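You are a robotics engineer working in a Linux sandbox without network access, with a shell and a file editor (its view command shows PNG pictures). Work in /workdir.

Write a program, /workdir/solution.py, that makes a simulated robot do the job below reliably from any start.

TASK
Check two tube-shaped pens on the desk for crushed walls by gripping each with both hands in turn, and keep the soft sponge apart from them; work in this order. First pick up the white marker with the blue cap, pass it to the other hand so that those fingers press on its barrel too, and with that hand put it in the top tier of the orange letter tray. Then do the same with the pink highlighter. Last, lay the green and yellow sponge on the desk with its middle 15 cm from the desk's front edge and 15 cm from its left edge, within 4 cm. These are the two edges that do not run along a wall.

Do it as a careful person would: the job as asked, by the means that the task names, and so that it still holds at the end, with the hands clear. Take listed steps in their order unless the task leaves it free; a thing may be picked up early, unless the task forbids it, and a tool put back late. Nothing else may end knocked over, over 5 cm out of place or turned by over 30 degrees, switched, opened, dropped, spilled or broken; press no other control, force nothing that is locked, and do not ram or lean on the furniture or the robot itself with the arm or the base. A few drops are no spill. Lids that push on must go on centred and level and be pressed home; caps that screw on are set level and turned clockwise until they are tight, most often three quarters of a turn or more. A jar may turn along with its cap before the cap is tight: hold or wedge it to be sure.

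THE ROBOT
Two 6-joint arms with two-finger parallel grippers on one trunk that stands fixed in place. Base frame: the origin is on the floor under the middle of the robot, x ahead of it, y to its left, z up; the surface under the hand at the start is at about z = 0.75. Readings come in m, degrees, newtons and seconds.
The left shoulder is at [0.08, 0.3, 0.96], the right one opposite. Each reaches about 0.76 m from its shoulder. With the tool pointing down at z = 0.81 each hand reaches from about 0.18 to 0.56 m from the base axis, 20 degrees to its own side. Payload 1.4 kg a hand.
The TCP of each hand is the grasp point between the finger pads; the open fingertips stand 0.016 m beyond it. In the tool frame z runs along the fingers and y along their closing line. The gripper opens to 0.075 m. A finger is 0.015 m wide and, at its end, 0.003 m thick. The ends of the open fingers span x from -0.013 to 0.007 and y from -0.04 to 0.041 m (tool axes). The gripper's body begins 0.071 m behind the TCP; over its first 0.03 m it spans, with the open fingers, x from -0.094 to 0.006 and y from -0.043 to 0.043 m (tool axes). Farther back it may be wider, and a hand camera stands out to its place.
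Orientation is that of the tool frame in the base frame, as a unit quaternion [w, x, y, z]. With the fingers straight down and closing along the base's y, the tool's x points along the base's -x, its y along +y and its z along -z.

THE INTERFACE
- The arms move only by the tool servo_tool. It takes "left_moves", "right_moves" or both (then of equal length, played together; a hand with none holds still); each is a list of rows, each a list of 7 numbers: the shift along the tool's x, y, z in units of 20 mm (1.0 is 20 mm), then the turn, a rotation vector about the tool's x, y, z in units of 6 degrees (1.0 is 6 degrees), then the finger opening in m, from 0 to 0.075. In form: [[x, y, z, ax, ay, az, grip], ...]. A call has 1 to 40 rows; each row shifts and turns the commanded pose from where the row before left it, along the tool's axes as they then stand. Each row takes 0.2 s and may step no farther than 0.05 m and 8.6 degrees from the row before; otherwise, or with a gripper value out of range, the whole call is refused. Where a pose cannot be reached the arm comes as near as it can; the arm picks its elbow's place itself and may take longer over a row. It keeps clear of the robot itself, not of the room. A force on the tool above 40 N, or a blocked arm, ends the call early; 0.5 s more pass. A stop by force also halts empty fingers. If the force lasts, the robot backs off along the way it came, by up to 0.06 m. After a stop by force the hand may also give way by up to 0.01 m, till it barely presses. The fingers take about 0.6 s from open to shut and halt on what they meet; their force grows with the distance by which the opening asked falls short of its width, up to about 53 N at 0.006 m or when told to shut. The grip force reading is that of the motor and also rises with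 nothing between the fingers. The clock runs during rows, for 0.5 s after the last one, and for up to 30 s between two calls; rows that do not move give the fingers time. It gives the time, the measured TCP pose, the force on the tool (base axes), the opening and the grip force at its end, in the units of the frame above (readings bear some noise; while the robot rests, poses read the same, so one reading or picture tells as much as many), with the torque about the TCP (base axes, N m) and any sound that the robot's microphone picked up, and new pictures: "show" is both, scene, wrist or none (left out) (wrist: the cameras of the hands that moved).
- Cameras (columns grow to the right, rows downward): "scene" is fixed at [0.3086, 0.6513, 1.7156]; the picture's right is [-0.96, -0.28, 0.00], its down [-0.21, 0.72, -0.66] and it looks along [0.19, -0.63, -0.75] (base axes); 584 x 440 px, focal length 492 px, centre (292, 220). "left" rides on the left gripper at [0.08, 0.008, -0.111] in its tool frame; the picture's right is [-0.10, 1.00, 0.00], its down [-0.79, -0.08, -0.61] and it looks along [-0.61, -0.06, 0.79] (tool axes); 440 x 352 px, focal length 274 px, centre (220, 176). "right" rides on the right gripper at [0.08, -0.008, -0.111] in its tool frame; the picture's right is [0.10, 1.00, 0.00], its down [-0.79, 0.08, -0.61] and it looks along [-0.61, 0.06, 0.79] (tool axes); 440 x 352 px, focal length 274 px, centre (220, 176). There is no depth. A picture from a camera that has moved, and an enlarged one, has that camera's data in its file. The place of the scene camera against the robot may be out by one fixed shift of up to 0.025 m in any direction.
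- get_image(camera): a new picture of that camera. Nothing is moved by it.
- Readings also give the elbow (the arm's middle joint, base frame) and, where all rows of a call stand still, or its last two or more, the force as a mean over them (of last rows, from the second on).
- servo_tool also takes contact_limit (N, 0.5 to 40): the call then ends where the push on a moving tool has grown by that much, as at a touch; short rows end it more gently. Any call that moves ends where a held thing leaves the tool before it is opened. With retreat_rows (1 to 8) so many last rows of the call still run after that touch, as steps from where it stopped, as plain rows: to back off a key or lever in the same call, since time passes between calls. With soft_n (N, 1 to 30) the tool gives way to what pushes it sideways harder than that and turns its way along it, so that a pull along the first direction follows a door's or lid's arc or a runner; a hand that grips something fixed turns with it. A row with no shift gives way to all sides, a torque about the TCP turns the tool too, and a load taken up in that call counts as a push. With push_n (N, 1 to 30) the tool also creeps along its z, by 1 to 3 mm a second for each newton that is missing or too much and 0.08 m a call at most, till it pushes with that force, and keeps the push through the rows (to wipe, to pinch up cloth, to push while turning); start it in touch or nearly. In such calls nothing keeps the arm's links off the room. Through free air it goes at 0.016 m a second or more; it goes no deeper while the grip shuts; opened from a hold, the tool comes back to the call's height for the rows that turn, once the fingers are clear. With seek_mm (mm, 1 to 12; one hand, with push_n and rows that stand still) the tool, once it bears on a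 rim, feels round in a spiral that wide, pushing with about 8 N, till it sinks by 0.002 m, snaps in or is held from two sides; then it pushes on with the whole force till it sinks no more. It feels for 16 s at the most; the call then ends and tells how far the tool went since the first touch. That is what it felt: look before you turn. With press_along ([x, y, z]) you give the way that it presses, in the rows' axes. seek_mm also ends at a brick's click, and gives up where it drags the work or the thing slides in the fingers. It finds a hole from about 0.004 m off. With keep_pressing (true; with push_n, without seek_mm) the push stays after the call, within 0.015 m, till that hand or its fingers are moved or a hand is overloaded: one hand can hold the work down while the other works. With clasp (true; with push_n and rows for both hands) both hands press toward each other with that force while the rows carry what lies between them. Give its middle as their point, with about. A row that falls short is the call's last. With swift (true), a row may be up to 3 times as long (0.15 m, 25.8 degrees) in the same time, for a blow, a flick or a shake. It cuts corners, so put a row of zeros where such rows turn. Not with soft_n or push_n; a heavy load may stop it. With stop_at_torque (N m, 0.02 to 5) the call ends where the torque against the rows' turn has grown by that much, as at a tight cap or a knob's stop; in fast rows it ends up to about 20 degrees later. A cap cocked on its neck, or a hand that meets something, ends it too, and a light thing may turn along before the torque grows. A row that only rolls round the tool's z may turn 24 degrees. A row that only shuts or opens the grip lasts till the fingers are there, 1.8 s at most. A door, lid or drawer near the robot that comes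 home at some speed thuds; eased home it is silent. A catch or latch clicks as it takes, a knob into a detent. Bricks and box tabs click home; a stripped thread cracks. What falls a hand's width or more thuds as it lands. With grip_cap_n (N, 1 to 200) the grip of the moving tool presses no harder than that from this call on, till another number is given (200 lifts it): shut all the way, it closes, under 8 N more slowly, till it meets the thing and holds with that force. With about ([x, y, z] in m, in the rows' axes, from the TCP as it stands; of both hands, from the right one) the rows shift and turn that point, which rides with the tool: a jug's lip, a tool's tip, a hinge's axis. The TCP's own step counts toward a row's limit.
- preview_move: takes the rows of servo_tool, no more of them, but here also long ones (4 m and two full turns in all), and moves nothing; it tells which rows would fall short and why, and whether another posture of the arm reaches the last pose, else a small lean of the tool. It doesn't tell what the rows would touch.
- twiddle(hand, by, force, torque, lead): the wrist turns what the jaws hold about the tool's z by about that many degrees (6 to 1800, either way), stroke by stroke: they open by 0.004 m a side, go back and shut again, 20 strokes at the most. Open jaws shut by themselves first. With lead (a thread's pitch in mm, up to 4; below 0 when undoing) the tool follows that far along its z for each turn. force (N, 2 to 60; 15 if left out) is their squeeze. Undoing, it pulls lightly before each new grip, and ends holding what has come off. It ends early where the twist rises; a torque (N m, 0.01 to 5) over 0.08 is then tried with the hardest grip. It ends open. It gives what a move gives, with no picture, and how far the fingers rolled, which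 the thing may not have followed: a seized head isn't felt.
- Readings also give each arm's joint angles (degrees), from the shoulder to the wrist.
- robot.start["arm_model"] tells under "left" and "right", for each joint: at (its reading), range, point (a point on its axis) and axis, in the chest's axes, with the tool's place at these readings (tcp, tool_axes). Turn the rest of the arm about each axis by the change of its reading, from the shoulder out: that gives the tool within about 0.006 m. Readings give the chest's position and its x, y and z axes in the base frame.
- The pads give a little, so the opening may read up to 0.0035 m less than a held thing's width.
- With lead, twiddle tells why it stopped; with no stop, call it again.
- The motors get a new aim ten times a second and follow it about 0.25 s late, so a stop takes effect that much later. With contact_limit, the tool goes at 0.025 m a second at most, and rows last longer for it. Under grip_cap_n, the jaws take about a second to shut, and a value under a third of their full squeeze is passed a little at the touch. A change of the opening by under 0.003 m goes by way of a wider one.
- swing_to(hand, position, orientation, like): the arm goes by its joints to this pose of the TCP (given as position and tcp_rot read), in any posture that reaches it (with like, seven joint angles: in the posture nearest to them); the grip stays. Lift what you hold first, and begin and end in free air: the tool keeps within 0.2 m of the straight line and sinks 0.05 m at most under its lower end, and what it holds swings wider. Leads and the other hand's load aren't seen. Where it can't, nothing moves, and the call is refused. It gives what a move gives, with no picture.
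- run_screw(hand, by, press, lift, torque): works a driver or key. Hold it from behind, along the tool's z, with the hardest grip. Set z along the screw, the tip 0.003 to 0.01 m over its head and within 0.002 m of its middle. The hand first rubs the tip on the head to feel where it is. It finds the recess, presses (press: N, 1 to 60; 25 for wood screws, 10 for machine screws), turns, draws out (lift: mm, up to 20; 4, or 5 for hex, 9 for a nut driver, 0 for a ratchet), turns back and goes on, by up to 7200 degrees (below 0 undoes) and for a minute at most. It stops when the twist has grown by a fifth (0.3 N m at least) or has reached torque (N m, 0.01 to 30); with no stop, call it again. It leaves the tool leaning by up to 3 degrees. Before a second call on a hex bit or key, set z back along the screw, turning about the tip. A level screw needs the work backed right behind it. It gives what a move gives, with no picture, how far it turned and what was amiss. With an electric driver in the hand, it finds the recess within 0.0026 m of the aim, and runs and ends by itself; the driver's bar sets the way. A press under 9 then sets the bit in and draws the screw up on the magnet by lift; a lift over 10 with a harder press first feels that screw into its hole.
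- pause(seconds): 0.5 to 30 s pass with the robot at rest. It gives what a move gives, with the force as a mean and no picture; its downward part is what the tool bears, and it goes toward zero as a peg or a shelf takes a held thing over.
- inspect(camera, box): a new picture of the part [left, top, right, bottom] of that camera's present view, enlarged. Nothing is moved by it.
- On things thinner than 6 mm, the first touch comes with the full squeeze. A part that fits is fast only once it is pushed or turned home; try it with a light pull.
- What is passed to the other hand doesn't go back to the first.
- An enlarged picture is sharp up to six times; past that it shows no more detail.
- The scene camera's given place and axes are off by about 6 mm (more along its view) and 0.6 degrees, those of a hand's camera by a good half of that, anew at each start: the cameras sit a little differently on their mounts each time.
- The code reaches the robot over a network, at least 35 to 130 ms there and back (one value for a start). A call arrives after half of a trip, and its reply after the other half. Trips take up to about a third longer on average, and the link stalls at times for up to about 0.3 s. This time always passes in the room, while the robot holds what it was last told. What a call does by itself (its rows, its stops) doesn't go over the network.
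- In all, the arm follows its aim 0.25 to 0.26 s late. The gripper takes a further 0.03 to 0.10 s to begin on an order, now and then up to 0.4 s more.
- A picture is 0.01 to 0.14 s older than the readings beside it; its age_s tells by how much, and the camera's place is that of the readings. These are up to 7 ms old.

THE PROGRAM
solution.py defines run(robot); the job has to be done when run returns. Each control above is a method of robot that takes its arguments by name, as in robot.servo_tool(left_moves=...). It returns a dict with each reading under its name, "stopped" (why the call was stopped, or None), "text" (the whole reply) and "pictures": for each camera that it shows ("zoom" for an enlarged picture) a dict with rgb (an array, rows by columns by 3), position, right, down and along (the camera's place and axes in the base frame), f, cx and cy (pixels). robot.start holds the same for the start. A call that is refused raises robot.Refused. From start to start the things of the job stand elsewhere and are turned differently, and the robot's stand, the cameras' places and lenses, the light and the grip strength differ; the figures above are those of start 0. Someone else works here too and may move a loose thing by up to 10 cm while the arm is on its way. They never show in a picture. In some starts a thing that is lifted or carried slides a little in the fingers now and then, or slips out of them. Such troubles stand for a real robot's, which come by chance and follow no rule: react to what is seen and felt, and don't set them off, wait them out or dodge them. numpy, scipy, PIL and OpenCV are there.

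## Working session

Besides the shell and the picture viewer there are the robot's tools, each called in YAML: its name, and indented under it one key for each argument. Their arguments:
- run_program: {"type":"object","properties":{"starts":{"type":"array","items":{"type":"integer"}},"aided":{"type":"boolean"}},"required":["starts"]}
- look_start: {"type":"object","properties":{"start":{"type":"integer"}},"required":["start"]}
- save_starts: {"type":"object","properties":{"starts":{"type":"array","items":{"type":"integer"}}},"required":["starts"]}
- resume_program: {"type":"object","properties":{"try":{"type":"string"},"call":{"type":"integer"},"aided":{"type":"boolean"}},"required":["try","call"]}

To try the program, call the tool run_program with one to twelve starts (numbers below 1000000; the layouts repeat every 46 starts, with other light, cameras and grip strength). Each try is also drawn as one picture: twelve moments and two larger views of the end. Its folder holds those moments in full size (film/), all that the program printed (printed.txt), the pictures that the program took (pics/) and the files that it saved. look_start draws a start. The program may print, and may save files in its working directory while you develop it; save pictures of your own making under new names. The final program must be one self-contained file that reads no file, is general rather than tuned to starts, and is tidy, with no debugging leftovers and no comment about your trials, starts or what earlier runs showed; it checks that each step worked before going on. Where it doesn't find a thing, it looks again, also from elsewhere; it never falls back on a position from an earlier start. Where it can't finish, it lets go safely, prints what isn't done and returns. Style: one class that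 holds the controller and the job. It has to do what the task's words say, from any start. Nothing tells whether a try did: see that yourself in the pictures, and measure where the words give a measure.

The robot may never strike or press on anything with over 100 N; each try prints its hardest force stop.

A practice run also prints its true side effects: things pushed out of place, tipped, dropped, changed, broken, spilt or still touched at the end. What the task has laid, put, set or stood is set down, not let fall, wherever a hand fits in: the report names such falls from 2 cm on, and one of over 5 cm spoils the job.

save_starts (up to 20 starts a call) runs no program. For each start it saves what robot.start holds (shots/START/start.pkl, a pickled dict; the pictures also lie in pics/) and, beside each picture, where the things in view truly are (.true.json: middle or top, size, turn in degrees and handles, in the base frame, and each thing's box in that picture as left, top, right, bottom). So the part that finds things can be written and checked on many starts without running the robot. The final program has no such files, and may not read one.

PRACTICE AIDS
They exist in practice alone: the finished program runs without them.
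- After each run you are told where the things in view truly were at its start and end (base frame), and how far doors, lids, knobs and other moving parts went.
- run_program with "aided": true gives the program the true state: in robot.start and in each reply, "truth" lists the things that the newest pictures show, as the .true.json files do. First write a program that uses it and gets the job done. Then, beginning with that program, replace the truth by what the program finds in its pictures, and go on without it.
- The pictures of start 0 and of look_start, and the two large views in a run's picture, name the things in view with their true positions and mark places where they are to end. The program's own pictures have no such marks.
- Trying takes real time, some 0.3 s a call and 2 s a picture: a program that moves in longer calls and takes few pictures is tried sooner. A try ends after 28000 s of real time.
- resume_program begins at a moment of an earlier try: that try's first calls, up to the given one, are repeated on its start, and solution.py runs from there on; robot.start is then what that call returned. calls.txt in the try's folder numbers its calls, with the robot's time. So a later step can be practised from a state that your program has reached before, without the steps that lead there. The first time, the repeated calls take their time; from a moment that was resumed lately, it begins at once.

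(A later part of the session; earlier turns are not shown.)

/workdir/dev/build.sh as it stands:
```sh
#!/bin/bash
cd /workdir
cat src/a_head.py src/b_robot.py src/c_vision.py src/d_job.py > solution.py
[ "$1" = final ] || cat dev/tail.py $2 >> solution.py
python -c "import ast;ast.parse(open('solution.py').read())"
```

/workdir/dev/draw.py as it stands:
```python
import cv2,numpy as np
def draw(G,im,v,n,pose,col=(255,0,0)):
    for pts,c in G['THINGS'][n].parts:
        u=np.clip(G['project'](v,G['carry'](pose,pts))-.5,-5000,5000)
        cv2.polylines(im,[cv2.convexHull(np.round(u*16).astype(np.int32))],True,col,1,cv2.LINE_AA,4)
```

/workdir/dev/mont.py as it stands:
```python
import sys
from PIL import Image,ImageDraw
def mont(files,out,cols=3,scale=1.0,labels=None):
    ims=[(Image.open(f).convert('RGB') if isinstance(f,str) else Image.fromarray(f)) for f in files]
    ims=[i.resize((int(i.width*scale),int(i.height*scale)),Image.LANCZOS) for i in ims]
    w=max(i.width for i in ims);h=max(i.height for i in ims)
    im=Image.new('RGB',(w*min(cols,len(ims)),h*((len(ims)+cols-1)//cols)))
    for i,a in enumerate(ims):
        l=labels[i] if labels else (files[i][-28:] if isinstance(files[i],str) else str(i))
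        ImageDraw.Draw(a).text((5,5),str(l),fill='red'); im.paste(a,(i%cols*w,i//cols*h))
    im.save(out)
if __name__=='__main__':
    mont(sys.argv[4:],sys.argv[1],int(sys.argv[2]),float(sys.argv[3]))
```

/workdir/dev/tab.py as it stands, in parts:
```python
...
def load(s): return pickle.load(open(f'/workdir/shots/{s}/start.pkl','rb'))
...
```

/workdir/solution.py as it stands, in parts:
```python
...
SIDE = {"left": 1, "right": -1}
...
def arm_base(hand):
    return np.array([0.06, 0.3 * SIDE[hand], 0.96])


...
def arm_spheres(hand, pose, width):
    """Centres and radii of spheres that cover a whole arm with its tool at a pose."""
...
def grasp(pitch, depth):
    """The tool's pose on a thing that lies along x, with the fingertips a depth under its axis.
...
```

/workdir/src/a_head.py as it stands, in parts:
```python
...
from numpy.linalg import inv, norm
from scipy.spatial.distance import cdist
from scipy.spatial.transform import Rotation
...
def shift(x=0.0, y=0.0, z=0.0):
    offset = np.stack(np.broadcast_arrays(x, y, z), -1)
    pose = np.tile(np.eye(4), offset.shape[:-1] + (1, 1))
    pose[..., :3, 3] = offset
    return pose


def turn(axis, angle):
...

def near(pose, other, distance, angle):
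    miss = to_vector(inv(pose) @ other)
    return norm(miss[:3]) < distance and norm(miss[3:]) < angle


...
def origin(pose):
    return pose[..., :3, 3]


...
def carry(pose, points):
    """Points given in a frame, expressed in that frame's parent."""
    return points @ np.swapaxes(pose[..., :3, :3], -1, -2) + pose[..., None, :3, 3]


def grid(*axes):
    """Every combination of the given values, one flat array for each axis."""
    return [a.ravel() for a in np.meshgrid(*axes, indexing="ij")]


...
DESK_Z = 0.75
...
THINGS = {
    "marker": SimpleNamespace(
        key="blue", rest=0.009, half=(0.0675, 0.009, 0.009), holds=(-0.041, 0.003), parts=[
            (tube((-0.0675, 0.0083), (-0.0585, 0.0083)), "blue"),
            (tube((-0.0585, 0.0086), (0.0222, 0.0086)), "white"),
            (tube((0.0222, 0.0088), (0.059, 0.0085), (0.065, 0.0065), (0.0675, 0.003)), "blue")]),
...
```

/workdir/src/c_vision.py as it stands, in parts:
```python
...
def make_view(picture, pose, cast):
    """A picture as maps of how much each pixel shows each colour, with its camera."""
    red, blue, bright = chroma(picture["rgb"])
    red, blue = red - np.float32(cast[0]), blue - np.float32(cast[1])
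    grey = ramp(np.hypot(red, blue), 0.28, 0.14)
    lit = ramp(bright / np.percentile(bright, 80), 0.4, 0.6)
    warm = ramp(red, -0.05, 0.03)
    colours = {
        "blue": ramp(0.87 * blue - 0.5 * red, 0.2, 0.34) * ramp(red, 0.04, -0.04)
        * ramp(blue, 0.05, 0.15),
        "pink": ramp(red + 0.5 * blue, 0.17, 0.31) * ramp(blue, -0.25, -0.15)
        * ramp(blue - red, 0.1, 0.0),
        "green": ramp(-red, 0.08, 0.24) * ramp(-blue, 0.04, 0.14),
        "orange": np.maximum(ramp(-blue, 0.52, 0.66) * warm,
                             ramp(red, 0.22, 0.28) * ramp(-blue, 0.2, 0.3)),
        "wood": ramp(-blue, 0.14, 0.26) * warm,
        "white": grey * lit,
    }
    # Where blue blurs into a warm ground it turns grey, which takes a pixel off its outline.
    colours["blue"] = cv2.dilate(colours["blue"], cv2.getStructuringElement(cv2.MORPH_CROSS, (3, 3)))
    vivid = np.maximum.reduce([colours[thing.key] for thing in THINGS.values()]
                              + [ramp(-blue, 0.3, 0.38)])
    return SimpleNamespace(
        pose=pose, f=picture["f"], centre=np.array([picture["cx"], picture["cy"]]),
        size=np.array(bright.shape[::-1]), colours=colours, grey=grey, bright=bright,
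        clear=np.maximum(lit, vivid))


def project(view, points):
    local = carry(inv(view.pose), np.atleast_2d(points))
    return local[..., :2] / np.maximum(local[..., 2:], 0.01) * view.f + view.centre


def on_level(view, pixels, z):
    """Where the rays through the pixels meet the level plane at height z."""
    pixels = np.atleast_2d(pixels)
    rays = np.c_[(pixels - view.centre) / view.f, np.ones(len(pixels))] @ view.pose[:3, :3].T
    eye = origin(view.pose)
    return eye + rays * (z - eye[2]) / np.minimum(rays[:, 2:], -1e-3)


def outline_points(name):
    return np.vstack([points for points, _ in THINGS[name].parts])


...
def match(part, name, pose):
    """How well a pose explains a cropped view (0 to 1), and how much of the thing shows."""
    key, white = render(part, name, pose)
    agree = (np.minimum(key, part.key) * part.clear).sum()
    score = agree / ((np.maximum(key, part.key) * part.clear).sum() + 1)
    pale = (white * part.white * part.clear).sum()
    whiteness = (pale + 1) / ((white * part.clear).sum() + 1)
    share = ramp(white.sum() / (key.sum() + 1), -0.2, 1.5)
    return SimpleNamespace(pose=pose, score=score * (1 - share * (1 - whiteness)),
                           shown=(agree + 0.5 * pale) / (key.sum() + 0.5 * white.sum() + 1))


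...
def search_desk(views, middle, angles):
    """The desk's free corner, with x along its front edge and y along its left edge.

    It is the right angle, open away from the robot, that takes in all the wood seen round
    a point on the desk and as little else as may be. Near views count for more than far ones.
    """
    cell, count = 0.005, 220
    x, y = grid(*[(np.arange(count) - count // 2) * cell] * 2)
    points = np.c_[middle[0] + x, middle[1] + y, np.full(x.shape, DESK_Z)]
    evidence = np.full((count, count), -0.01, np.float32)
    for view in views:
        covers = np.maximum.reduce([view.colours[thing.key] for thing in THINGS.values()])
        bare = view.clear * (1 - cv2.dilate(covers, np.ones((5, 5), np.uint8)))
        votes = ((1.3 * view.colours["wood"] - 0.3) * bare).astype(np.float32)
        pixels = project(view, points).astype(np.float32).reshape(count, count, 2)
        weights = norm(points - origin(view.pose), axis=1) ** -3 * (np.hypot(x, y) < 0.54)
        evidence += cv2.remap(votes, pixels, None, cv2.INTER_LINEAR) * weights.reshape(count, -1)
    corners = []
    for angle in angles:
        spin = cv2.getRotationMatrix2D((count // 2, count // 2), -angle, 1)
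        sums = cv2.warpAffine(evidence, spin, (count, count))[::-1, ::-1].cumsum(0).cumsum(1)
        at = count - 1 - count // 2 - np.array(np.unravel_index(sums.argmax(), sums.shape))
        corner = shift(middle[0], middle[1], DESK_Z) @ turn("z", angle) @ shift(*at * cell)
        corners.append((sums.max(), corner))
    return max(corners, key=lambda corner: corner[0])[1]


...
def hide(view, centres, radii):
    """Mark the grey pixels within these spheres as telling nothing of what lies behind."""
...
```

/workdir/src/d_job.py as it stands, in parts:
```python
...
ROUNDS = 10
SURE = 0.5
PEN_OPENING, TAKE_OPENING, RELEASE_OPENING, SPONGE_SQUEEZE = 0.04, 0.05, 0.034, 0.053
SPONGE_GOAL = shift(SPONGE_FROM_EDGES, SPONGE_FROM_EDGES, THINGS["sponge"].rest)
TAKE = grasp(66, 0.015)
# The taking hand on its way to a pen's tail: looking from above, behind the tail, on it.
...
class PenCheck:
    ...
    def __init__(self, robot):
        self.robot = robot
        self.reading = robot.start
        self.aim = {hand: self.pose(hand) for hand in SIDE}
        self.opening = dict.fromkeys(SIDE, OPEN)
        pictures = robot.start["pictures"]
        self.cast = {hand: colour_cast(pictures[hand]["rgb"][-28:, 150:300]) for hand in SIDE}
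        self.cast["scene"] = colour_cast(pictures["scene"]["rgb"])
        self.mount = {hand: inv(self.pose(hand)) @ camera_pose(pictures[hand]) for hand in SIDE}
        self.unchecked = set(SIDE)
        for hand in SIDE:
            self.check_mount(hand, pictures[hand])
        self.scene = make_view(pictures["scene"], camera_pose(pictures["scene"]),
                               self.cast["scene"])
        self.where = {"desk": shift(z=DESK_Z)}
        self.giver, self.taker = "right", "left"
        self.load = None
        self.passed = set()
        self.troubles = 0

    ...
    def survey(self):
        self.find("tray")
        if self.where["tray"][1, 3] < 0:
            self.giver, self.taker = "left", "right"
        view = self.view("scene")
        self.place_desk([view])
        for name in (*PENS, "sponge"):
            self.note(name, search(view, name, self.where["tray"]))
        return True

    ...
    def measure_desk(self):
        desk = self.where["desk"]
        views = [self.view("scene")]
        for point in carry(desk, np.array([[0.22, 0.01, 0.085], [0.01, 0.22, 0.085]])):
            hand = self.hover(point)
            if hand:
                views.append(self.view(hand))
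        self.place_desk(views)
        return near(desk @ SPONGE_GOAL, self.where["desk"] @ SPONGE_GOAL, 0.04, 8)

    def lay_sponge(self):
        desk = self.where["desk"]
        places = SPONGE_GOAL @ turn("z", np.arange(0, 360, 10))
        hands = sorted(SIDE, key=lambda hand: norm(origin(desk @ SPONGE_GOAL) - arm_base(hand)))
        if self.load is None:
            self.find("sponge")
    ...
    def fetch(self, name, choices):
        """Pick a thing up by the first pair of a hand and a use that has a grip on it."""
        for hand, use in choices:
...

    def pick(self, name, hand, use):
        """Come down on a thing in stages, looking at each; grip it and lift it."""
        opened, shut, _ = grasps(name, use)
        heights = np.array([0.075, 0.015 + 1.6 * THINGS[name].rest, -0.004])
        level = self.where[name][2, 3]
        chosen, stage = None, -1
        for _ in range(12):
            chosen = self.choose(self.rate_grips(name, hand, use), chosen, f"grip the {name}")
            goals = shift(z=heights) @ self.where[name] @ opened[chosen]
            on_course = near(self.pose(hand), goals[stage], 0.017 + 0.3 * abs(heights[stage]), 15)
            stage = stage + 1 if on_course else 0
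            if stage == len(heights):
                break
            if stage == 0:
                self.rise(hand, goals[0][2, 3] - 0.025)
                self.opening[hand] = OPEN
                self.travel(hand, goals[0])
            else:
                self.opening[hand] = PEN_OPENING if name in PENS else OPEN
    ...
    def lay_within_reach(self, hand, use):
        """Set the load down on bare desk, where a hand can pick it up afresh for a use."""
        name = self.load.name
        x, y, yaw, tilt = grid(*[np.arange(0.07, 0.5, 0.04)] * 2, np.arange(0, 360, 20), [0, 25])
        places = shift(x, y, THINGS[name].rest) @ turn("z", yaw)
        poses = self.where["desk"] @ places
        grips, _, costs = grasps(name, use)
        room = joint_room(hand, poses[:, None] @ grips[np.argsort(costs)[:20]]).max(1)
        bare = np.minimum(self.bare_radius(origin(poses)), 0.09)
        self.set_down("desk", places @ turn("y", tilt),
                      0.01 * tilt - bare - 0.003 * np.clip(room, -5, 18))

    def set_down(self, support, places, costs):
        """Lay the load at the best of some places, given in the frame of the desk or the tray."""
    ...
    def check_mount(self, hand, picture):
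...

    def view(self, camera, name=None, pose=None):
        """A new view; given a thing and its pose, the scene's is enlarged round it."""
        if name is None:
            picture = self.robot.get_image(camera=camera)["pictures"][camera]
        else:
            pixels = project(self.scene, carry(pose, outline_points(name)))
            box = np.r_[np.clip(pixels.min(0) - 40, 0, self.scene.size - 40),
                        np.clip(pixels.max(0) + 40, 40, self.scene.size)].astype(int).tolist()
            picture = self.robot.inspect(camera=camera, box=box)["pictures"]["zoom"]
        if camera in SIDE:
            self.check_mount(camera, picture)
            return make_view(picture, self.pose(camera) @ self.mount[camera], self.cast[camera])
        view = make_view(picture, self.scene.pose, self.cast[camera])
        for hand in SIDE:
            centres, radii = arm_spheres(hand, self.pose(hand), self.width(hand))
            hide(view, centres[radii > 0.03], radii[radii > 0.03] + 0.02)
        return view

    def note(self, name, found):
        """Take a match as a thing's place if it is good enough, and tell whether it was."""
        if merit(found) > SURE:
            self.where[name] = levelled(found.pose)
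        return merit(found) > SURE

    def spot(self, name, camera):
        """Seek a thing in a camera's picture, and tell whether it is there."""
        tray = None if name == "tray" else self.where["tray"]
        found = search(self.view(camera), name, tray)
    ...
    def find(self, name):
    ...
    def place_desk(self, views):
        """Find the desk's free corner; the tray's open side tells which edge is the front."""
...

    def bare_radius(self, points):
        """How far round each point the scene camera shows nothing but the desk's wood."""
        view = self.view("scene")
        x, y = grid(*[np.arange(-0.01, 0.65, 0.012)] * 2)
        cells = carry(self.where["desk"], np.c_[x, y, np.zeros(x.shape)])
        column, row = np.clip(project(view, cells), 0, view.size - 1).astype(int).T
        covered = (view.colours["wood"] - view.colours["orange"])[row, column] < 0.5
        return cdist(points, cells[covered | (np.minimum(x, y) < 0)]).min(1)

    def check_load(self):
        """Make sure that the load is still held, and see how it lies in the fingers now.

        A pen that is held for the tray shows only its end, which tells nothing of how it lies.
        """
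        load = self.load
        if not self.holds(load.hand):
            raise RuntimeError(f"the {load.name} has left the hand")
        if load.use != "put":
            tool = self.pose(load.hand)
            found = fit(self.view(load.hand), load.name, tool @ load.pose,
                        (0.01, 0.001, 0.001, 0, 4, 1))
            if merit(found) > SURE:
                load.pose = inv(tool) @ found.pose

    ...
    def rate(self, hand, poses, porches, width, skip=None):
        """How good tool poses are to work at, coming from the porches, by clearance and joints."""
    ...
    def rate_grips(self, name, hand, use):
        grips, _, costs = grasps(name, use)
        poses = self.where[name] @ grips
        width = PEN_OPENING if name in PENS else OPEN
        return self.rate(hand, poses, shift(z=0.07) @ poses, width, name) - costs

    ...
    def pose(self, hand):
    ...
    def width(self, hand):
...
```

```bash
cd /workdir && python - <<'E'
def rep(s,a,b):
    assert s.count(a)==1,(s.count(a),a); return s.replace(a,b)
s=open('src/c_vision.py').read()
s=rep(s,'''    return SimpleNamespace(pose=pose, score=score * (1 - share * (1 - whiteness)),
                           shown=(agree + 0.5 * pale) / (key.sum() + 0.5 * white.sum() + 1))
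''','''    points = outline_points(name)
    pixels = project(part, carry(pose, np.linspace(points.min(0), points.max(0), 16)))
    framed = ((pixels > -3) & (pixels < part.size + 3)).all(1).mean()
    shown = framed * (agree + 0.5 * pale) / (key.sum() + 0.5 * white.sum() + 1)
    return SimpleNamespace(pose=pose, score=score * (1 - share * (1 - whiteness)), shown=shown)
''')
s=rep(s,'''def on_level(view''','''def sample(view, image, points):
    """The values of one of a view's maps at a table of points; 0 outside the picture."""
    pixels = project(view, points).astype(np.float32)
    return cv2.remap(image.astype(np.float32), pixels, None, cv2.INTER_LINEAR)


def on_level(view''')
s=rep(s,'''    x, y = grid(*[(np.arange(count) - count // 2) * cell] * 2)
    points = np.c_[middle[0] + x, middle[1] + y, np.full(x.shape, DESK_Z)]
''','''    x, y = (np.indices((count, count)) - count // 2) * cell
    points = np.dstack([middle[0] + x, middle[1] + y, np.full(x.shape, DESK_Z)])
''')
s=rep(s,'''        votes = ((1.3 * view.colours["wood"] - 0.3) * bare).astype(np.float32)
        pixels = project(view, points).astype(np.float32).reshape(count, count, 2)
        weights = norm(points - origin(view.pose), axis=1) ** -3 * (np.hypot(x, y) < 0.54)
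        evidence += cv2.remap(votes, pixels, None, cv2.INTER_LINEAR) * weights.reshape(count, -1)
''','''        weights = norm(points - origin(view.pose), axis=2) ** -3 * (np.hypot(x, y) < 0.54)
        evidence += weights * sample(view, (1.3 * view.colours["wood"] - 0.3) * bare, points)
''')
s=rep(s,'''    colours["blue"] = cv2.dilate(colours["blue"], cv2.getStructuringElement(cv2.MORPH_CROSS, (3, 3)))
''','''    cross = cv2.getStructuringElement(cv2.MORPH_CROSS, (3, 3))
    colours["blue"] = cv2.dilate(colours["blue"], cross)
''')
open('src/c_vision.py','w').write(s)
s=open('src/d_job.py').read()
a=s.index('    def bare_radius'); b=s.index('    def check_load')
s=s[:a]+s[b:]
s=rep(s,'''        bare = np.minimum(self.bare_radius(origin(poses)), 0.09)
''','''        covered = KDTree(GROUND[self.ground != WOOD])
        bare = np.minimum(covered.query(origin(poses))[0], 0.09)
''')
s=rep(s,'''TAKE = grasp(66''','''# Points at the desk's height, and what the pictures have shown there: nothing yet is 0.
GROUND = np.moveaxis(np.mgrid[0.1:0.8:0.01, -0.7:0.7:0.01, DESK_Z:1][..., 0], 0, -1)
WOOD, CLUTTER = 1, 2
TAKE = grasp(66''')
s=rep(s,'''        self.giver, self.taker = "right", "left"
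        self.load''','''        self.ground = np.zeros(GROUND.shape[:2])
        self.giver, self.taker = "right", "left"
        self.load''')
s=rep(s,'''            return make_view(picture, self.pose(camera) @ self.mount[camera], self.cast[camera])
        view = make_view(picture, self.scene.pose, self.cast[camera])
        for hand in SIDE:
            centres, radii = arm_spheres(hand, self.pose(hand), self.width(hand))
            hide(view, centres[radii > 0.03], radii[radii > 0.03] + 0.02)
        return view
''','''            return make_view(picture, self.pose(camera) @ self.mount[camera], self.cast[camera])
        view = make_view(picture, self.scene.pose, self.cast[camera])
        for hand in SIDE:
            centres, radii = arm_spheres(hand, self.pose(hand), self.width(hand))
            hide(view, centres[radii > 0.03], radii[radii > 0.03] + 0.02)
        return view

    def chart(self, view):
        """Keep what a view shows of where the desk is bare."""
        wood = view.colours["wood"] - view.colours["orange"]
        seen = np.where(sample(view, (1 - wood) * view.clear, GROUND) > 0.7, CLUTTER,
                        WOOD * (sample(view, wood, GROUND) > 0.5))
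        eye = origin(view.pose)
        steep = eye[2] - DESK_Z > 0.45 * norm(GROUND - eye, axis=2)
        self.ground = np.maximum(self.ground, seen * steep)
''')
s=rep(s,'''        self.place_desk([view])
''','''        self.chart(view)
        self.place_desk([view])
''')
s=rep(s,'''            self.check_mount(hand, pictures[hand])
''','''            self.check_mount(hand, pictures[hand])
            self.chart(make_view(pictures[hand], self.pose(hand) @ self.mount[hand],
                                 self.cast[hand]))
''')
s=rep(s,'''        self.ground = np.zeros(GROUND.shape[:2])
''','')
s=rep(s,'''        self.unchecked = set(SIDE)
''','''        self.unchecked = set(SIDE)
        self.ground = np.zeros(GROUND.shape[:2])
''')
s=rep(s,'''        heights = np.array([0.075, 0.015 + 1.6 * THINGS[name].rest, -0.004])
''','''        heights, backs = [0.042, 0.015 + 1.6 * THINGS[name].rest, -0.004], [-0.035, 0, 0]
''')
s=rep(s,'''@ opened[chosen]
            on_course = near(self.pose(hand), goals[stage], 0.017 + 0.3 * abs(heights[stage]), 15)
''','''@ opened[chosen] @ shift(z=backs)
            on_course = near(self.pose(hand), goals[stage], (0.04, 0.026, 0.018)[stage], 15)
''')
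s=rep(s,"self.rate(hand, poses, shift(z=0.07) @ poses, width, name)","self.rate(hand, poses, shift(z=0.05) @ poses, width, name)")
s=rep(s,'''        desk = self.where["desk"]
        places = SPONGE_GOAL @ turn("z", np.arange(0, 360, 10))
        hands = sorted(SIDE, key=lambda hand: norm(origin(desk @ SPONGE_GOAL) - arm_base(hand)))
        if self.load is None:
            self.find("sponge")
            if norm(origin(self.where["sponge"]) - origin(desk @ SPONGE_GOAL)) < 0.025:
                return True
            self.fetch("sponge", [(hand, "move") for hand in hands])
        if self.load.troubles > 1:
            self.lay_within_reach(hands[0], "move")
        else:
            self.set_down("desk", places, 0.0)
        return False
''','''        goal = self.where["desk"] @ SPONGE_GOAL
        hands = sorted(SIDE, key=lambda hand: norm(origin(goal) - arm_base(hand)))
        if self.load is None:
            self.find("sponge")
            if near(self.where["sponge"], goal, SPONGE_TOLERANCE):
                return True
            self.fetch("sponge", [(hand, "move") for hand in hands])
        hand = self.load.hand
        if self.load.troubles > 1:
            self.lay_within_reach(hands[0], "move")
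        else:
            self.set_down("desk", SPONGE_GOAL @ turn("z", np.arange(0, 360, 10)), 0.0)
        return self.spot("sponge", hand) and near(self.where["sponge"], goal, SPONGE_TOLERANCE)
''')
s=rep(s,'''SURE = 0.5
''','''SURE = 0.5
SPONGE_TOLERANCE = 0.022
''')
open('src/d_job.py','w').write(s)
s=open('src/a_head.py').read()
s=rep(s,"def near(pose, other, distance, angle):","def near(pose, other, distance, angle=360):")
s=rep(s,"from scipy.spatial.distance","from scipy.spatial import KDTree\nfrom scipy.spatial.distance")
open('src/a_head.py','w').write(s)
E
cat > dev/ed.py <<'E'
class F:
    def __init__(s,n): s.n='/workdir/src/'+{'a':'a_head','b':'b_robot','c':'c_vision','d':'d_job'}[n]+'.py'; s.t=open(s.n).read()
    def rep(s,a,b):
        assert s.t.count(a)==1,(s.t.count(a),a); s.t=s.t.replace(a,b); return s
    def cut(s,a,b,new=''):
        i=s.t.index(a); j=s.t.index(b,i+1); s.t=s.t[:i]+new+s.t[j:]; return s
    def save(s): open(s.n,'w').write(s.t)
E
cat > dev/sum.py <<'E'
"""sum.py RUNPREFIX : one line per (aided) run from its log"""
import sys,glob,pickle,json,os,re
exec(open('/workdir/src/a_head.py').read())
DF='/workdir/dev/desks.json'; DESK=json.load(open(DF)) if os.path.exists(DF) else {}
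def P(t): return shift(*t.get('centre',t.get('top')))@turn('z',t.get('yaw',0))
for d in sorted(glob.glob('/workdir/runs/'+sys.argv[1]+'*'),key=lambda d:(d.split('_')[0],int(d.split('start')[1]))):
    if not os.path.exists(d+'/log.pkl'): continue
    s=int(d.split('start')[1]); L=pickle.load(open(d+'/log.pkl','rb')); T={};T0={}
    for l in L:
        for t in l[2].get('truth') or []: T[t['name']]=t; T0.setdefault(t['name'],t)
    if 'desk top' in T: DESK[str(s%46)]=[*T['desk top']['top'],T['desk top']['yaw']]
    line='%s L%d %ds'%(os.path.basename(d),s%46,[l[2]['clock'] for l in L if 'clock' in l[2]][-1])
    if T:
        Y=P(T['third letter tray'])@turn('z',90)
        for n in('marker pen','highlighter'): line+=' %s%s'%(n[0],(origin(inv(Y)@P(T[n]))*1e3).round().astype(int))
        line+=' tray%d'%(1e3*norm(origin(Y)-origin(P(T0['third letter tray']))))
        if str(s%46) in DESK and 'sponge' in T:
            k=DESK[str(s%46)]; D=shift(*k[:3])@turn('z',k[3]-.4)@shift(-1.207/2+.15,-.981/2+.15); line+=' sponge%s'%(origin(inv(D)@P(T['sponge']))*1e3).round().astype(int)
    print(line,[(i,l[2]['stopped'][:60]) for i,l in enumerate(L) if l[2].get('stopped')] or '')
json.dump(DESK,open(DF,'w'))
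E
dev/build.sh dev; python dev/sum.py 01[12]; python -c "
exec(open('solution.py').read()); print(GROUND.shape,GROUND[0,0],GROUND[-1,-1])"; df -h /workdir | tail -1; du -sh runs/012_start24
```

```text
011_start0 L0 70s m[-171   14    4] h[-747   48 -175] tray63 sponge[-14 192  16] 
011_start1 L1 232s m[-72 -27   8] h[-28  36   9] tray0 sponge[-19  -4  16] 
011_start3 L3 22s m[-424 -158 -175] h[-484  -93 -176] tray0 sponge[ 13 198  16] 
012_start0 L0 174s m[-83 -50   8] h[-103   39   96] tray0 sponge[-14 192  16] 
012_start3 L3 277s m[-77 -42   8] h[-61  16   9] tray0 sponge[-18  -8  16] 
012_start24 L24 355s m[-68 -29   9] h[-92  52   8] tray0 sponge[-1  3 16] 
(70, 140, 3) [ 0.1  -0.7   0.75] [0.79 0.69 0.75]
/dev/vda        252G  1.9G   80G   3% /
21M	runs/012_start24
```

run_program:
  starts: [0,2,6,7,20,34]
  aided: true

```text
start 0: the program ran to its end; ended at 254 s after 121 calls; force stops 0; side effects: none; picture: runs/013_start0/film.png
truly, at the start (base frame, m): marker pen middle [0.506, -0.353, 0.759], turned 60.0 degrees; third letter tray top [0.772, 0.103, 0.934], turned -46.0 degrees; highlighter middle [0.268, -0.364, 0.758], turned 77.0 degrees; sponge middle [0.46, -0.148, 0.766]; desk top top [0.894, -0.377, 0.75], turned -45.0 degrees; eraser middle [0.383, -0.494, 0.756], turned -45.0 degrees; lower front tray link middle [0.636, -0.03, 0.825], turned to 0.0 degrees (shut 0.0, open 39.0); upper front tray link middle [0.689, 0.022, 0.914], turned to 0.0 degrees (shut 0.0, open 39.0); second tray tier middle [0.735, 0.067, 0.856], turned to 0.0 degrees (shut 0.0, open 39.0); three-tier letter tray middle [0.666, -0.001, 0.784], turned -46.0 degrees; lower rear tray link middle [0.758, 0.09, 0.825], turned to 0.0 degrees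 (shut 0.0, open 39.0); third tray tier middle [0.788, 0.119, 0.945], turned to 0.0 degrees (shut 0.0, open 39.0); upper rear tray link middle [0.811, 0.142, 0.914], turned to 0.0 degrees (shut 0.0, open 39.0); voucher file cover middle [0.818, -0.353, 0.752], turned to -0.0 degrees (shut 101.0, open 0.0)
truly, at the end (base frame, m): marker pen middle [0.737, 0.017, 0.942], turned 7.0 degrees; third letter tray top [0.772, 0.103, 0.934], turned -46.0 degrees; highlighter middle [0.726, 0.072, 0.943], turned 22.0 degrees; sponge middle [0.332, -0.296, 0.766]; desk top top [0.894, -0.377, 0.75], turned -45.0 degrees; eraser middle [0.383, -0.494, 0.756], turned -45.0 degrees
truly, parts that move: lower front tray link turns from 0 (shut) to 39 (open) degrees: 0 at the start, 0 to 0 on the way, 0 at the end; upper front tray link turns from 0 (shut) to 39 (open) degrees: 0 at the start, 0 to 0 on the way, 0 at the end; second tray tier turns from 0 (shut) to 39 (open) degrees: 0 at the start, 0 to 0 on the way, 0 at the end; lower rear tray link turns from 0 (shut) to 39 (open) degrees: 0 at the start, 0 to 0 on the way, 0 at the end; third tray tier turns from 0 (shut) to 39 (open) degrees: 0 at the start, 0 to 0 on the way, 0 at the end; upper rear tray link turns from 0 (shut) to 39 (open) degrees: 0 at the start, 0 to 0 on the way, 0 at the end; voucher file cover turns from 101 (shut) to 0 (open) degrees: -0 at the start, -0 to -0 on the way, -0 at the end; voucher file spine turns from 90 (shut) to 0 (open) degrees: 0 at the start, 0 to 0 on the way, 0 at the end
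All done.

start 2: the program ran to its end; ended at 644 s after 319 calls; force stops 0; side effects: none; picture: runs/013_start2/film.png
truly, at the start (base frame, m): marker pen middle [0.576, -0.132, 0.759], turned 1.0 degrees; third letter tray top [0.781, 0.233, 0.934], turned -46.0 degrees; highlighter middle [0.289, -0.161, 0.758], turned -162.0 degrees; sponge middle [0.449, 0.032, 0.766]; eraser middle [0.392, -0.364, 0.756], turned -45.0 degrees; lower front tray link middle [0.645, 0.1, 0.825], turned to 0.0 degrees (shut 0.0, open 39.0); upper front tray link middle [0.699, 0.152, 0.914], turned to 0.0 degrees (shut 0.0, open 39.0); three-tier letter tray middle [0.675, 0.128, 0.784], turned -46.0 degrees; second tray tier middle [0.744, 0.196, 0.856], turned to 0.0 degrees (shut 0.0, open 39.0); lower rear tray link middle [0.767, 0.219, 0.825], turned to 0.0 degrees (shut 0.0, open 39.0); third tray tier middle [0.797, 0.248, 0.945], turned to 0.0 degrees (shut 0.0, open 39.0); upper rear tray link middle [0.821, 0.272, 0.914], turned to 0.0 degrees (shut 0.0, open 39.0); voucher file cover middle [0.818, -0.282, 0.752], turned to -0.0 degrees (shut 101.0, open 0.0)
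truly, at the end (base frame, m): marker pen middle [0.772, 0.151, 0.942], turned 20.0 degrees; third letter tray top [0.781, 0.233, 0.934], turned -45.0 degrees; highlighter middle [0.307, -0.199, 0.758], turned -157.0 degrees; sponge middle [0.449, 0.032, 0.766]; desk top top [0.894, -0.306, 0.75], turned -45.0 degrees
truly, parts that move: lower front tray link turns from 0 (shut) to 39 (open) degrees: 0 at the start, 0 to 0 on the way, 0 at the end; upper front tray link turns from 0 (shut) to 39 (open) degrees: 0 at the start, 0 to 0 on the way, 0 at the end; second tray tier turns from 0 (shut) to 39 (open) degrees: 0 at the start, 0 to 0 on the way, 0 at the end; lower rear tray link turns from 0 (shut) to 39 (open) degrees: 0 at the start, 0 to 0 on the way, 0 at the end; third tray tier turns from 0 (shut) to 39 (open) degrees: 0 at the start, 0 to 0 on the way, 0 at the end; upper rear tray link turns from 0 (shut) to 39 (open) degrees: 0 at the start, 0 to 0 on the way, 0 at the end; voucher file cover turns from 101 (shut) to 0 (open) degrees: -0 at the start, -0 to -0 on the way, -0 at the end; bill file cover turns from 101 (shut) to 0 (open) degrees: -0 at the start, -0 to -0 on the way, -0 at the end
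Trouble in passing the highlighter into the top tier: the right hand missed the highlighter
Trouble in passing the highlighter into the top tier: the right hand missed the highlighter
Trouble in passing the highlighter into the top tier: the hand didn't get down on the highlighter
Trouble in passing the highlighter into the top tier: the hand didn't get down on the highlighter
Trouble in passing the highlighter into the top tier: the hand didn't get down on the highlighter
Trouble in passing the highlighter into the top tier: the hand didn't get down on the highlighter
Trouble in passing the highlighter into the top tier: the hand didn't get down on the highlighter
Trouble in passing the highlighter into the top tier: the hand didn't get down on the highlighter
Trouble in passing the highlighter into the top tier: the hand didn't get down on the highlighter
Trouble in passing the highlighter into the top tier: the hand didn't get down on the highlighter
Not done: passing the highlighter into the top tier; finding the desk's edges; laying the sponge at its place

start 6: the program ran to its end; ended at 276 s after 140 calls; force stops 0; side effects: none; picture: runs/013_start6/film.png
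truly, at the start (base frame, m): marker pen middle [0.508, -0.148, 0.759], turned -171.0 degrees; third letter tray top [0.811, 0.274, 0.934], turned -46.0 degrees; highlighter middle [0.351, -0.205, 0.758], turned -47.0 degrees; sponge middle [0.414, -0.014, 0.766]; eraser middle [0.422, -0.323, 0.756], turned -45.0 degrees; lower front tray link middle [0.675, 0.141, 0.825], turned to 0.0 degrees (shut 0.0, open 39.0); upper front tray link middle [0.728, 0.193, 0.914], turned to 0.0 degrees (shut 0.0, open 39.0); three-tier letter tray middle [0.704, 0.169, 0.784], turned -46.0 degrees; second tray tier middle [0.774, 0.237, 0.856], turned to 0.0 degrees (shut 0.0, open 39.0); lower rear tray link middle [0.797, 0.26, 0.825], turned to 0.0 degrees (shut 0.0, open 39.0); third tray tier middle [0.827, 0.289, 0.945], turned to 0.0 degrees (shut 0.0, open 39.0)
truly, at the end (base frame, m): marker pen middle [0.781, 0.173, 0.944], turned 8.0 degrees; third letter tray top [0.811, 0.274, 0.934], turned -46.0 degrees; highlighter middle [0.782, 0.217, 0.942], turned 15.0 degrees; sponge middle [0.359, -0.179, 0.766]; desk top top [0.929, -0.271, 0.75], turned -45.0 degrees
truly, parts that move: lower front tray link turns from 0 (shut) to 39 (open) degrees: 0 at the start, 0 to 0 on the way, 0 at the end; upper front tray link turns from 0 (shut) to 39 (open) degrees: 0 at the start, 0 to 0 on the way, 0 at the end; second tray tier turns from 0 (shut) to 39 (open) degrees: 0 at the start, 0 to 0 on the way, 0 at the end; lower rear tray link turns from 0 (shut) to 39 (open) degrees: 0 at the start, 0 to 0 on the way, 0 at the end; third tray tier turns from 0 (shut) to 39 (open) degrees: 0 at the start, 0 to 0 on the way, 0 at the end; voucher file cover turns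 from 101 (shut) to 0 (open) degrees: -0 at the start, -0 to -0 on the way, -0 at the end; upper rear tray link turns from 0 (shut) to 39 (open) degrees: 0 at the start, 0 to 0 on the way, 0 at the end; bill file cover turns from 101 (shut) to 0 (open) degrees: -0 at the start, -0 to -0 on the way, -0 at the end
Trouble in passing the highlighter into the top tier: stopped in row 11 (left hand): the arm was blocked; the commanded pose is now the measured one
All done.

start 7: the program ran to its end; ended at 268 s after 124 calls; force stops 0; side effects: none; picture: runs/013_start7/film.png
truly, at the start (base frame, m): marker pen middle [0.322, -0.119, 0.759], turned 44.0 degrees; third letter tray top [0.773, 0.241, 0.934], turned -46.0 degrees; highlighter middle [0.392, -0.184, 0.758], turned 154.0 degrees; sponge middle [0.441, 0.04, 0.766]; eraser middle [0.384, -0.356, 0.756], turned -45.0 degrees; lower front tray link middle [0.637, 0.108, 0.825], turned to 0.0 degrees (shut 0.0, open 39.0); upper front tray link middle [0.69, 0.16, 0.914], turned to 0.0 degrees (shut 0.0, open 39.0); three-tier letter tray middle [0.666, 0.137, 0.784], turned -46.0 degrees; second tray tier middle [0.735, 0.205, 0.856], turned to 0.0 degrees (shut 0.0, open 39.0); lower rear tray link middle [0.759, 0.228, 0.825], turned to 0.0 degrees (shut 0.0, open 39.0); third tray tier middle [0.789, 0.257, 0.945], turned to 0.0 degrees (shut 0.0, open 39.0); upper rear tray link middle [0.812, 0.28, 0.914], turned to 0.0 degrees (shut 0.0, open 39.0); voucher file cover middle [0.818, -0.282, 0.752], turned to -0.0 degrees (shut 101.0, open 0.0)
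truly, at the end (base frame, m): marker pen middle [0.758, 0.155, 0.943], turned 19.0 degrees; third letter tray top [0.773, 0.241, 0.934], turned -46.0 degrees; highlighter middle [0.745, 0.205, 0.942], turned 33.0 degrees; sponge middle [0.315, -0.222, 0.766]; desk top top [0.894, -0.306, 0.75], turned -45.0 degrees; eraser middle [0.384, -0.356, 0.756], turned -45.0 degrees
truly, parts that move: lower front tray link turns from 0 (shut) to 39 (open) degrees: 0 at the start, 0 to 0 on the way, 0 at the end; upper front tray link turns from 0 (shut) to 39 (open) degrees: 0 at the start, 0 to 0 on the way, 0 at the end; second tray tier turns from 0 (shut) to 39 (open) degrees: 0 at the start, 0 to 0 on the way, 0 at the end; lower rear tray link turns from 0 (shut) to 39 (open) degrees: 0 at the start, 0 to 0 on the way, 0 at the end; third tray tier turns from 0 (shut) to 39 (open) degrees: 0 at the start, 0 to 0 on the way, 0 at the end; upper rear tray link turns from 0 (shut) to 39 (open) degrees: 0 at the start, 0 to 0 on the way, 0 at the end; voucher file cover turns from 101 (shut) to 0 (open) degrees: -0 at the start, -0 to -0 on the way, -0 at the end; bill file cover turns from 101 (shut) to 0 (open) degrees: -0 at the start, -0 to -0 on the way, -0 at the end
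All done.

start 20: the program ran to its end; ended at 256 s after 122 calls; force stops 0; side effects: none; picture: runs/013_start20/film.png
truly, at the start (base frame, m): marker pen middle [0.538, -0.271, 0.759], turned -80.0 degrees; third letter tray top [0.807, 0.139, 0.934], turned -46.0 degrees; highlighter middle [0.346, -0.331, 0.758], turned 17.0 degrees; sponge middle [0.482, -0.133, 0.766]; desk top top [0.929, -0.342, 0.75], turned -45.0 degrees; eraser middle [0.419, -0.458, 0.756], turned -45.0 degrees; lower front tray link middle [0.672, 0.006, 0.825], turned to 0.0 degrees (shut 0.0, open 39.0); upper front tray link middle [0.725, 0.058, 0.914], turned to 0.0 degrees (shut 0.0, open 39.0); second tray tier middle [0.77, 0.102, 0.856], turned to 0.0 degrees (shut 0.0, open 39.0); three-tier letter tray middle [0.701, 0.034, 0.784], turned -46.0 degrees; lower rear tray link middle [0.794, 0.125, 0.825], turned to 0.0 degrees (shut 0.0, open 39.0)
truly, at the end (base frame, m): marker pen middle [0.751, 0.096, 0.942], turned 18.0 degrees; third letter tray top [0.806, 0.139, 0.934], turned -46.0 degrees; highlighter middle [0.758, 0.143, 0.943], turned 23.0 degrees; sponge middle [0.363, -0.246, 0.766]; desk top top [0.929, -0.342, 0.75], turned -45.0 degrees; eraser middle [0.419, -0.458, 0.756], turned -45.0 degrees
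truly, parts that move: lower front tray link turns from 0 (shut) to 39 (open) degrees: 0 at the start, 0 to 0 on the way, 0 at the end; upper front tray link turns from 0 (shut) to 39 (open) degrees: 0 at the start, 0 to 0 on the way, 0 at the end; second tray tier turns from 0 (shut) to 39 (open) degrees: 0 at the start, 0 to 0 on the way, 0 at the end; lower rear tray link turns from 0 (shut) to 39 (open) degrees: 0 at the start, 0 to 0 on the way, 0 at the end; voucher file cover turns from 101 (shut) to 0 (open) degrees: -0 at the start, -0 to -0 on the way, -0 at the end; third tray tier turns from 0 (shut) to 39 (open) degrees: 0 at the start, 0 to 0 on the way, 0 at the end; upper rear tray link turns from 0 (shut) to 39 (open) degrees: 0 at the start, 0 to 0 on the way, 0 at the end; bill file cover turns from 101 (shut) to 0 (open) degrees: -0 at the start, -0 to -0 on the way, -0 at the end
All done.

start 34: the program ran to its end; ended at 34 s after 20 calls; force stops 0; side effects: marker blue is still touched; picture: runs/013_start34/film.png
truly, at the start (base frame, m): marker pen middle [0.689, -0.015, 0.759], turned 168.0 degrees; third letter tray top [0.623, 0.491, 0.934], turned -1.0 degrees; highlighter middle [0.581, -0.091, 0.758], turned -78.0 degrees; sponge middle [0.525, 0.035, 0.766]; lower front tray link middle [0.621, 0.301, 0.825], turned to 0.0 degrees (shut 0.0, open 39.0); upper front tray link middle [0.622, 0.375, 0.914], turned to 0.0 degrees (shut 0.0, open 39.0); three-tier letter tray middle [0.621, 0.342, 0.784], turned -1.0 degrees; second tray tier middle [0.622, 0.439, 0.856], turned to 0.0 degrees (shut 0.0, open 39.0); lower rear tray link middle [0.622, 0.472, 0.825], turned to 0.0 degrees (shut 0.0,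 open 39.0); third tray tier middle [0.623, 0.513, 0.945], turned to 0.0 degrees (shut 0.0, open 39.0); upper rear tray link middle [0.623, 0.546, 0.914], turned to 0.0 degrees (shut 0.0, open 39.0); eraser middle [0.77, -0.206, 0.756], turned 0.0 degrees
truly, at the end (base frame, m): marker pen middle [0.691, -0.004, 0.804], turned -165.0 degrees; third letter tray top [0.623, 0.491, 0.934], turned -1.0 degrees; highlighter middle [0.581, -0.091, 0.758], turned -78.0 degrees; sponge middle [0.525, 0.035, 0.766]; desk top top [1.049, 0.266, 0.75], turned 0.0 degrees; eraser middle [0.77, -0.206, 0.756], turned 0.0 degrees; lower front tray link middle [0.621, 0.301, 0.825], turned to 0.0 degrees (shut 0.0, open 39.0); three-tier letter tray middle [0.621, 0.342, 0.784], turned -1.0 degrees; upper front tray link middle [0.622, 0.375, 0.914], turned to 0.0 degrees (shut 0.0, open 39.0); voucher file cover middle [0.978, 0.229, 0.752], turned to -0.0 degrees (shut 101.0, open 0.0)
truly, parts that move: lower front tray link turns from 0 (shut) to 39 (open) degrees: 0 at the start, 0 to 0 on the way, 0 at the end; upper front tray link turns from 0 (shut) to 39 (open) degrees: 0 at the start, 0 to 0 on the way, 0 at the end; second tray tier turns from 0 (shut) to 39 (open) degrees: 0 at the start, 0 to 0 on the way, 0 at the end; lower rear tray link turns from 0 (shut) to 39 (open) degrees: 0 at the start, 0 to 0 on the way, 0 at the end; third tray tier turns from 0 (shut) to 39 (open) degrees: 0 at the start, 0 to 0 on the way, 0 at the end; upper rear tray link turns from 0 (shut) to 39 (open) degrees: 0 at the start, 0 to 0 on the way, 0 at the end; voucher file cover turns from 101 (shut) to 0 (open) degrees: -0 at the start, -0 to -0 on the way, -0 at the end
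Trouble in passing the marker into the top tier: no way to set the marker down
Trouble in passing the marker into the top tier: no way to set the marker down
Trouble in passing the marker into the top tier: no way to set the marker down
Trouble in passing the marker into the top tier: no way to set the marker down
Trouble in passing the marker into the top tier: no way to set the marker down
Trouble in passing the marker into the top tier: no way to set the marker down
Trouble in passing the marker into the top tier: no way to set the marker down
Trouble in passing the marker into the top tier: no way to set the marker down
Trouble in passing the marker into the top tier: no way to set the marker down
Trouble in passing the marker into the top tier: no way to set the marker down
Trouble in letting go: no way to set the marker down
Trouble in letting go: no way to set the marker down
Trouble in letting go: no way to set the marker down
Trouble in letting go: no way to set the marker down
Trouble in letting go: no way to set the marker down
Trouble in letting go: no way to set the marker down
Trouble in letting go: no way to set the marker down
Trouble in letting go: no way to set the marker down
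Trouble in letting go: no way to set the marker down
Trouble in letting go: no way to set the marker down
Not done: passing the marker into the top tier; passing the highlighter into the top tier; finding the desk's edges; laying the sponge at its place
```

```bash
cd /workdir; python dev/sum.py 013; python dev/replay.py 013_start2 48 92 -m 2>&1 | grep -v "search scene\|stand_aside" | cut -c1-130
```

```text
013_start0 L0 254s m[-85 -38   8] h[-55  10   9] tray0 sponge[ 1 -3 16] 
013_start2 L2 644s m[-64 -52   8] h[-641   30 -176] tray0 sponge[-100  261   16] 
013_start6 L6 276s m[-92 -52  10] h[-60 -21   8] tray0 sponge[-12  -1  16] [(86, 'stopped in row 11 (left hand): the arm was blocked; the comm')]
013_start7 L7 267s m[-71 -51   9] h[-45  -6   8] tray0 sponge[-13 -13  16] 
013_start20 L20 255s m[-69   7   8] h[-32  36   9] tray1 sponge[-12   5  16] 
013_start34 L34 33s m[-494  -77 -130] h[-583   32 -176] tray0 sponge[-69 106  16] 
 48   track left mark s0.85 v0.80 d [ 0  7 19  0 -6  0] err [-18 -13  33] -5
 49 settle.line l n5 [ 368 -181  874] lag [1 2 4] F[-2  4  2] w50.0/0  
 50   track left mark s0.89 v0.86 d [-3 -3 -1  0 -2  0] err [-21 -12  29] -6
 51 settle.line l n1 [ 365 -177  867] lag [ 0 -1  6] F[ 3 -2  0] w50.0/0  
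 52 settle.line l n2 [ 364 -177  868] lag [ -3   3 -10] F[-1  0 -2] w50.0/0  
 53 take.grip l n3 [ 366 -176  865] lag [ -1   3 -13] F[ 0  0 -1] w15.8/51  
 54 hand_over.grip r n3 [ 412 -204  842] lag [-1 -1 -5] F[ 0  0 -3] w39.7/0  
 55 hand_over.line r n6 [ 381 -229  887] lag [ 2 -1 -2] F[ 3  0 -1] w39.7/0  
 56 put_in_tray marker
 57   fit scene tray s0.96 v0.99 d [0 0 0 0 0 0] err [0 9 0] 1
 57 set_down tray
 58 set_down.travel l n35 [ 678  133 1044] lag [-2 -1  3] F[-10   4  -3] w15.3/50  cpu 2.9
 59   track zoom mark s0.83 v0.74 d [12  7  0  0  0  1] err [ 1  4 15] 0
 60   fit scene tray s0.95 v0.95 d [0 0 0 0 0 0] err [-10  -1   0] 1
 61 settle.line l n10 [714 132 977] lag [-6 -1  0] F[-13   5  -1] w15.3/51  cpu 2.3
 62 settle.line l n10 [722 130 967] lag [ 6 -4 29] F[-2  0  4] w15.3/51  
 63 touch_down.line l n2 [725 130 967] lag [ 8 -4 36] F[ 8 -4  4] w15.3/50  
 64 set_down.grip l n3 [726 129 971] lag [10 -5 40] F[ 2 -1  0] w34.3/0  
 65 settle.line l n8 [ 717  134 1010] lag [ -9   3 -14] F[ 2 -2 -4] w34.3/0  
 66 set_down.line l n5 [ 662  129 1030] lag [ -9   5 -11] F[ 7 -2  0] w34.3/0  
 70   search zoom mark s0.79 v0.94 at [760 151 943] 20 err [-12   1   1] 0
 73   search zoom high s0.92 v0.98 at [ 281 -174  758] -161 err [ -7 -13   0] 0
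 73 pick highlighter right give
 74 pick.travel r n30 [ 266 -181  845] lag [ 0 -1  1] F[-1 -2  0] w74.7/0  
 75   fit right high s0.95 v0.97 d [-6  1 -1  0 -4 -1] err [ -1 -12  -1] 0
 75   search right high s0.88 v0.94 at [ 288 -173  758] -162 err [ -1 -12   0] 0
 76 settle.line r n5 [ 277 -178  792] lag [0 1 1] F[0 0 1] w39.7/0  
 77   fit right high s0.95 v0.97 d [-3 -3 -1  0 -4  0] err [ 1 -9 -2] 0
 78 settle.line r n9 [ 278 -176  775] lag [ 1 -2 18] F[ 1 -1  2] w39.7/0  
 79   fit right high s0.93 v0.95 d [-1 -2 -1  0 -4  0] err [ 1 -7 -2] 0
 80 take.grip r n3 [ 283 -173  780] lag [ 5  2 23] F[-1 -2  5] w0.0/39  
 80 PRINT Trouble in passing the highlighter into the top tier: the right hand missed the highlighter
 82 regroup.grip r n3 [ 284 -173  779] lag [ 6  1 22] F[ 0 -1  4] w20.0/0  
 85   search zoom high s0.91 v0.98 at [ 285 -182  758] -158 err [ -6 -13   0] 1
 85 pick highlighter right give
 86 pick.travel r n30 [ 268 -191  864] lag [-1 -2 19] F[ 1 -2  2] w74.7/0  
 87   fit right high s0.96 v0.98 d [-5  2 -3  0 -4 -1] err [ -1 -13  -2] 0
 87   search right high s0.83 v0.86 at [ 287 -184  758] -160 err [ -5 -14   0] 0
 88 settle.line r n5 [ 280 -189  808] lag [ 0  0 19] F[-1  2  4] w39.7/0  
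 89   fit right high s0.95 v0.97 d [-3 -2  0  0 -4  0] err [ 1 -9 -2] 0
 90 settle.line r n9 [ 281 -186  776] lag [ 0 -2 19] F[0 0 4] w39.7/0  
 91   fit right high s0.93 v0.95 d [-1 -3  0  0 -4  0] err [ 1 -6 -3] 0
 92 take.grip r n3 [ 285 -184  778] lag [ 4  0 21] F[ 0 -2  3] w0.0/39  
 92 PRINT Trouble in passing the highlighter into the top tier: the right hand missed the highlighter
```

```bash
cd /workdir && cat > dev/txt.py <<'E'
import sys,glob,pickle,re,collections
C=collections.defaultdict(list)
for d in sorted(glob.glob('/workdir/runs/'+sys.argv[1]+'*')):
    try: L=pickle.load(open(d+'/log.pkl','rb'))
    except Exception: continue
    for i,l in enumerate(L):
        if l[0]!='servo_tool': continue
        for line in l[2]['text'].split('\n'):
            if re.match(r'(clock|left_|right_|chest)',line): continue
            C[re.sub(r'-?[\d.]+','#',line)].append((d.split('start')[1],i,line))
for k,v in C.items(): print(len(v),[(a,b) for a,b,_ in v[:8]],v[0][2][:400])
E
python dev/txt.py 013; python -c "
import pickle; L=pickle.load(open('runs/013_start2/log.pkl','rb')); print(L[78][2]['text'][:900]); print(list(L[78][2]))"
```

```text
176 [('0', 1), ('0', 2), ('0', 23), ('0', 24), ('0', 26), ('0', 27), ('0', 29), ('0', 31)] left joints allow a turn about the tool's z of: [130.0, -130.0]
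301 [('0', 3), ('0', 4), ('0', 9), ('0', 11), ('0', 13), ('0', 15), ('0', 18), ('0', 20)] right joints allow a turn about the tool's z of: [130.0, -130.0]
1 [('2', 64)] left hand out of reach, approached as far as the arm can: row 1 (row 1: the arm can't take that pose from this posture; short by 0.0 m and 6.0 degrees)
3 [('2', 78), ('2', 100), ('2', 102)] right hand out of reach, approached as far as the arm can: row 6 (row 6: the arm would meet the robot's body; short by 0.004 m and 0.0 degrees)
31 [('6', 86), ('6', 88), ('6', 91), ('6', 94), ('6', 97), ('6', 100), ('6', 101), ('6', 102)] stops so far: 1
1 [('6', 86)] stopped in row 11 (left hand): the arm was blocked; the commanded pose is now the measured one
clock: 167.8
left_position: [0.1297, 0.5288, 1.0145]
left_tcp_rot: [0.341, -0.545, 0.744, 0.184]
left_contact_force: [-0.5, -0.7, -2.4]
left_moment: [0.07, -0.02, -0.03]
left_width: 0.0343
left_gripper_force: 0.1
left_joint angles: [-80.1, -38.9, 0.0, 131.4, 42.9, 79.0, -3.2]
left_elbow: [0.0349, 0.156, 1.165]
right_position: [0.2782, -0.1763, 0.7753]
right_tcp_rot: [0.124, -0.147, 0.981, 0.018]
right_contact_force: [1.2, -0.6, 1.8]
right_moment: [0.0, 0.04, 0.05]
right_width: 0.0397
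right_gripper_force: 0.1
right_joint angles: [29.5, 12.8, 0.0, 142.8, 10.4, 93.1, 12.0]
right_elbow: [0.128, -0.2612, 1.217]
right hand out of reach, approached as far as the arm can: row 6 (row 6: the arm would meet the robot's body; short by 0.004 m and 0.0 degrees)
right joints allow a turn about the tool's z of: [0.0, -120.0]
chest position: [-0.0001, -0.0, 0.96]
chest axes: [[1.0, 0.0, 0.0], [0.0, 1.0, 
['stopped', 'text', 'clock', 'left_position', 'left_tcp_rot', 'left_contact_force', 'left_moment', 'left_width', 'left_gripper_force', 'left_joint angles', 'left_elbow', 'right_position', 'right_tcp_rot', 'right_contact_force', 'right_moment', 'right_width', 'right_gripper_force', 'right_joint angles', 'right_elbow', 'right hand out of reach, approached as far as the arm can', "right joints allow a turn about the tool's z of", 'chest position', 'chest axes', 'truth', 'pictures']
```

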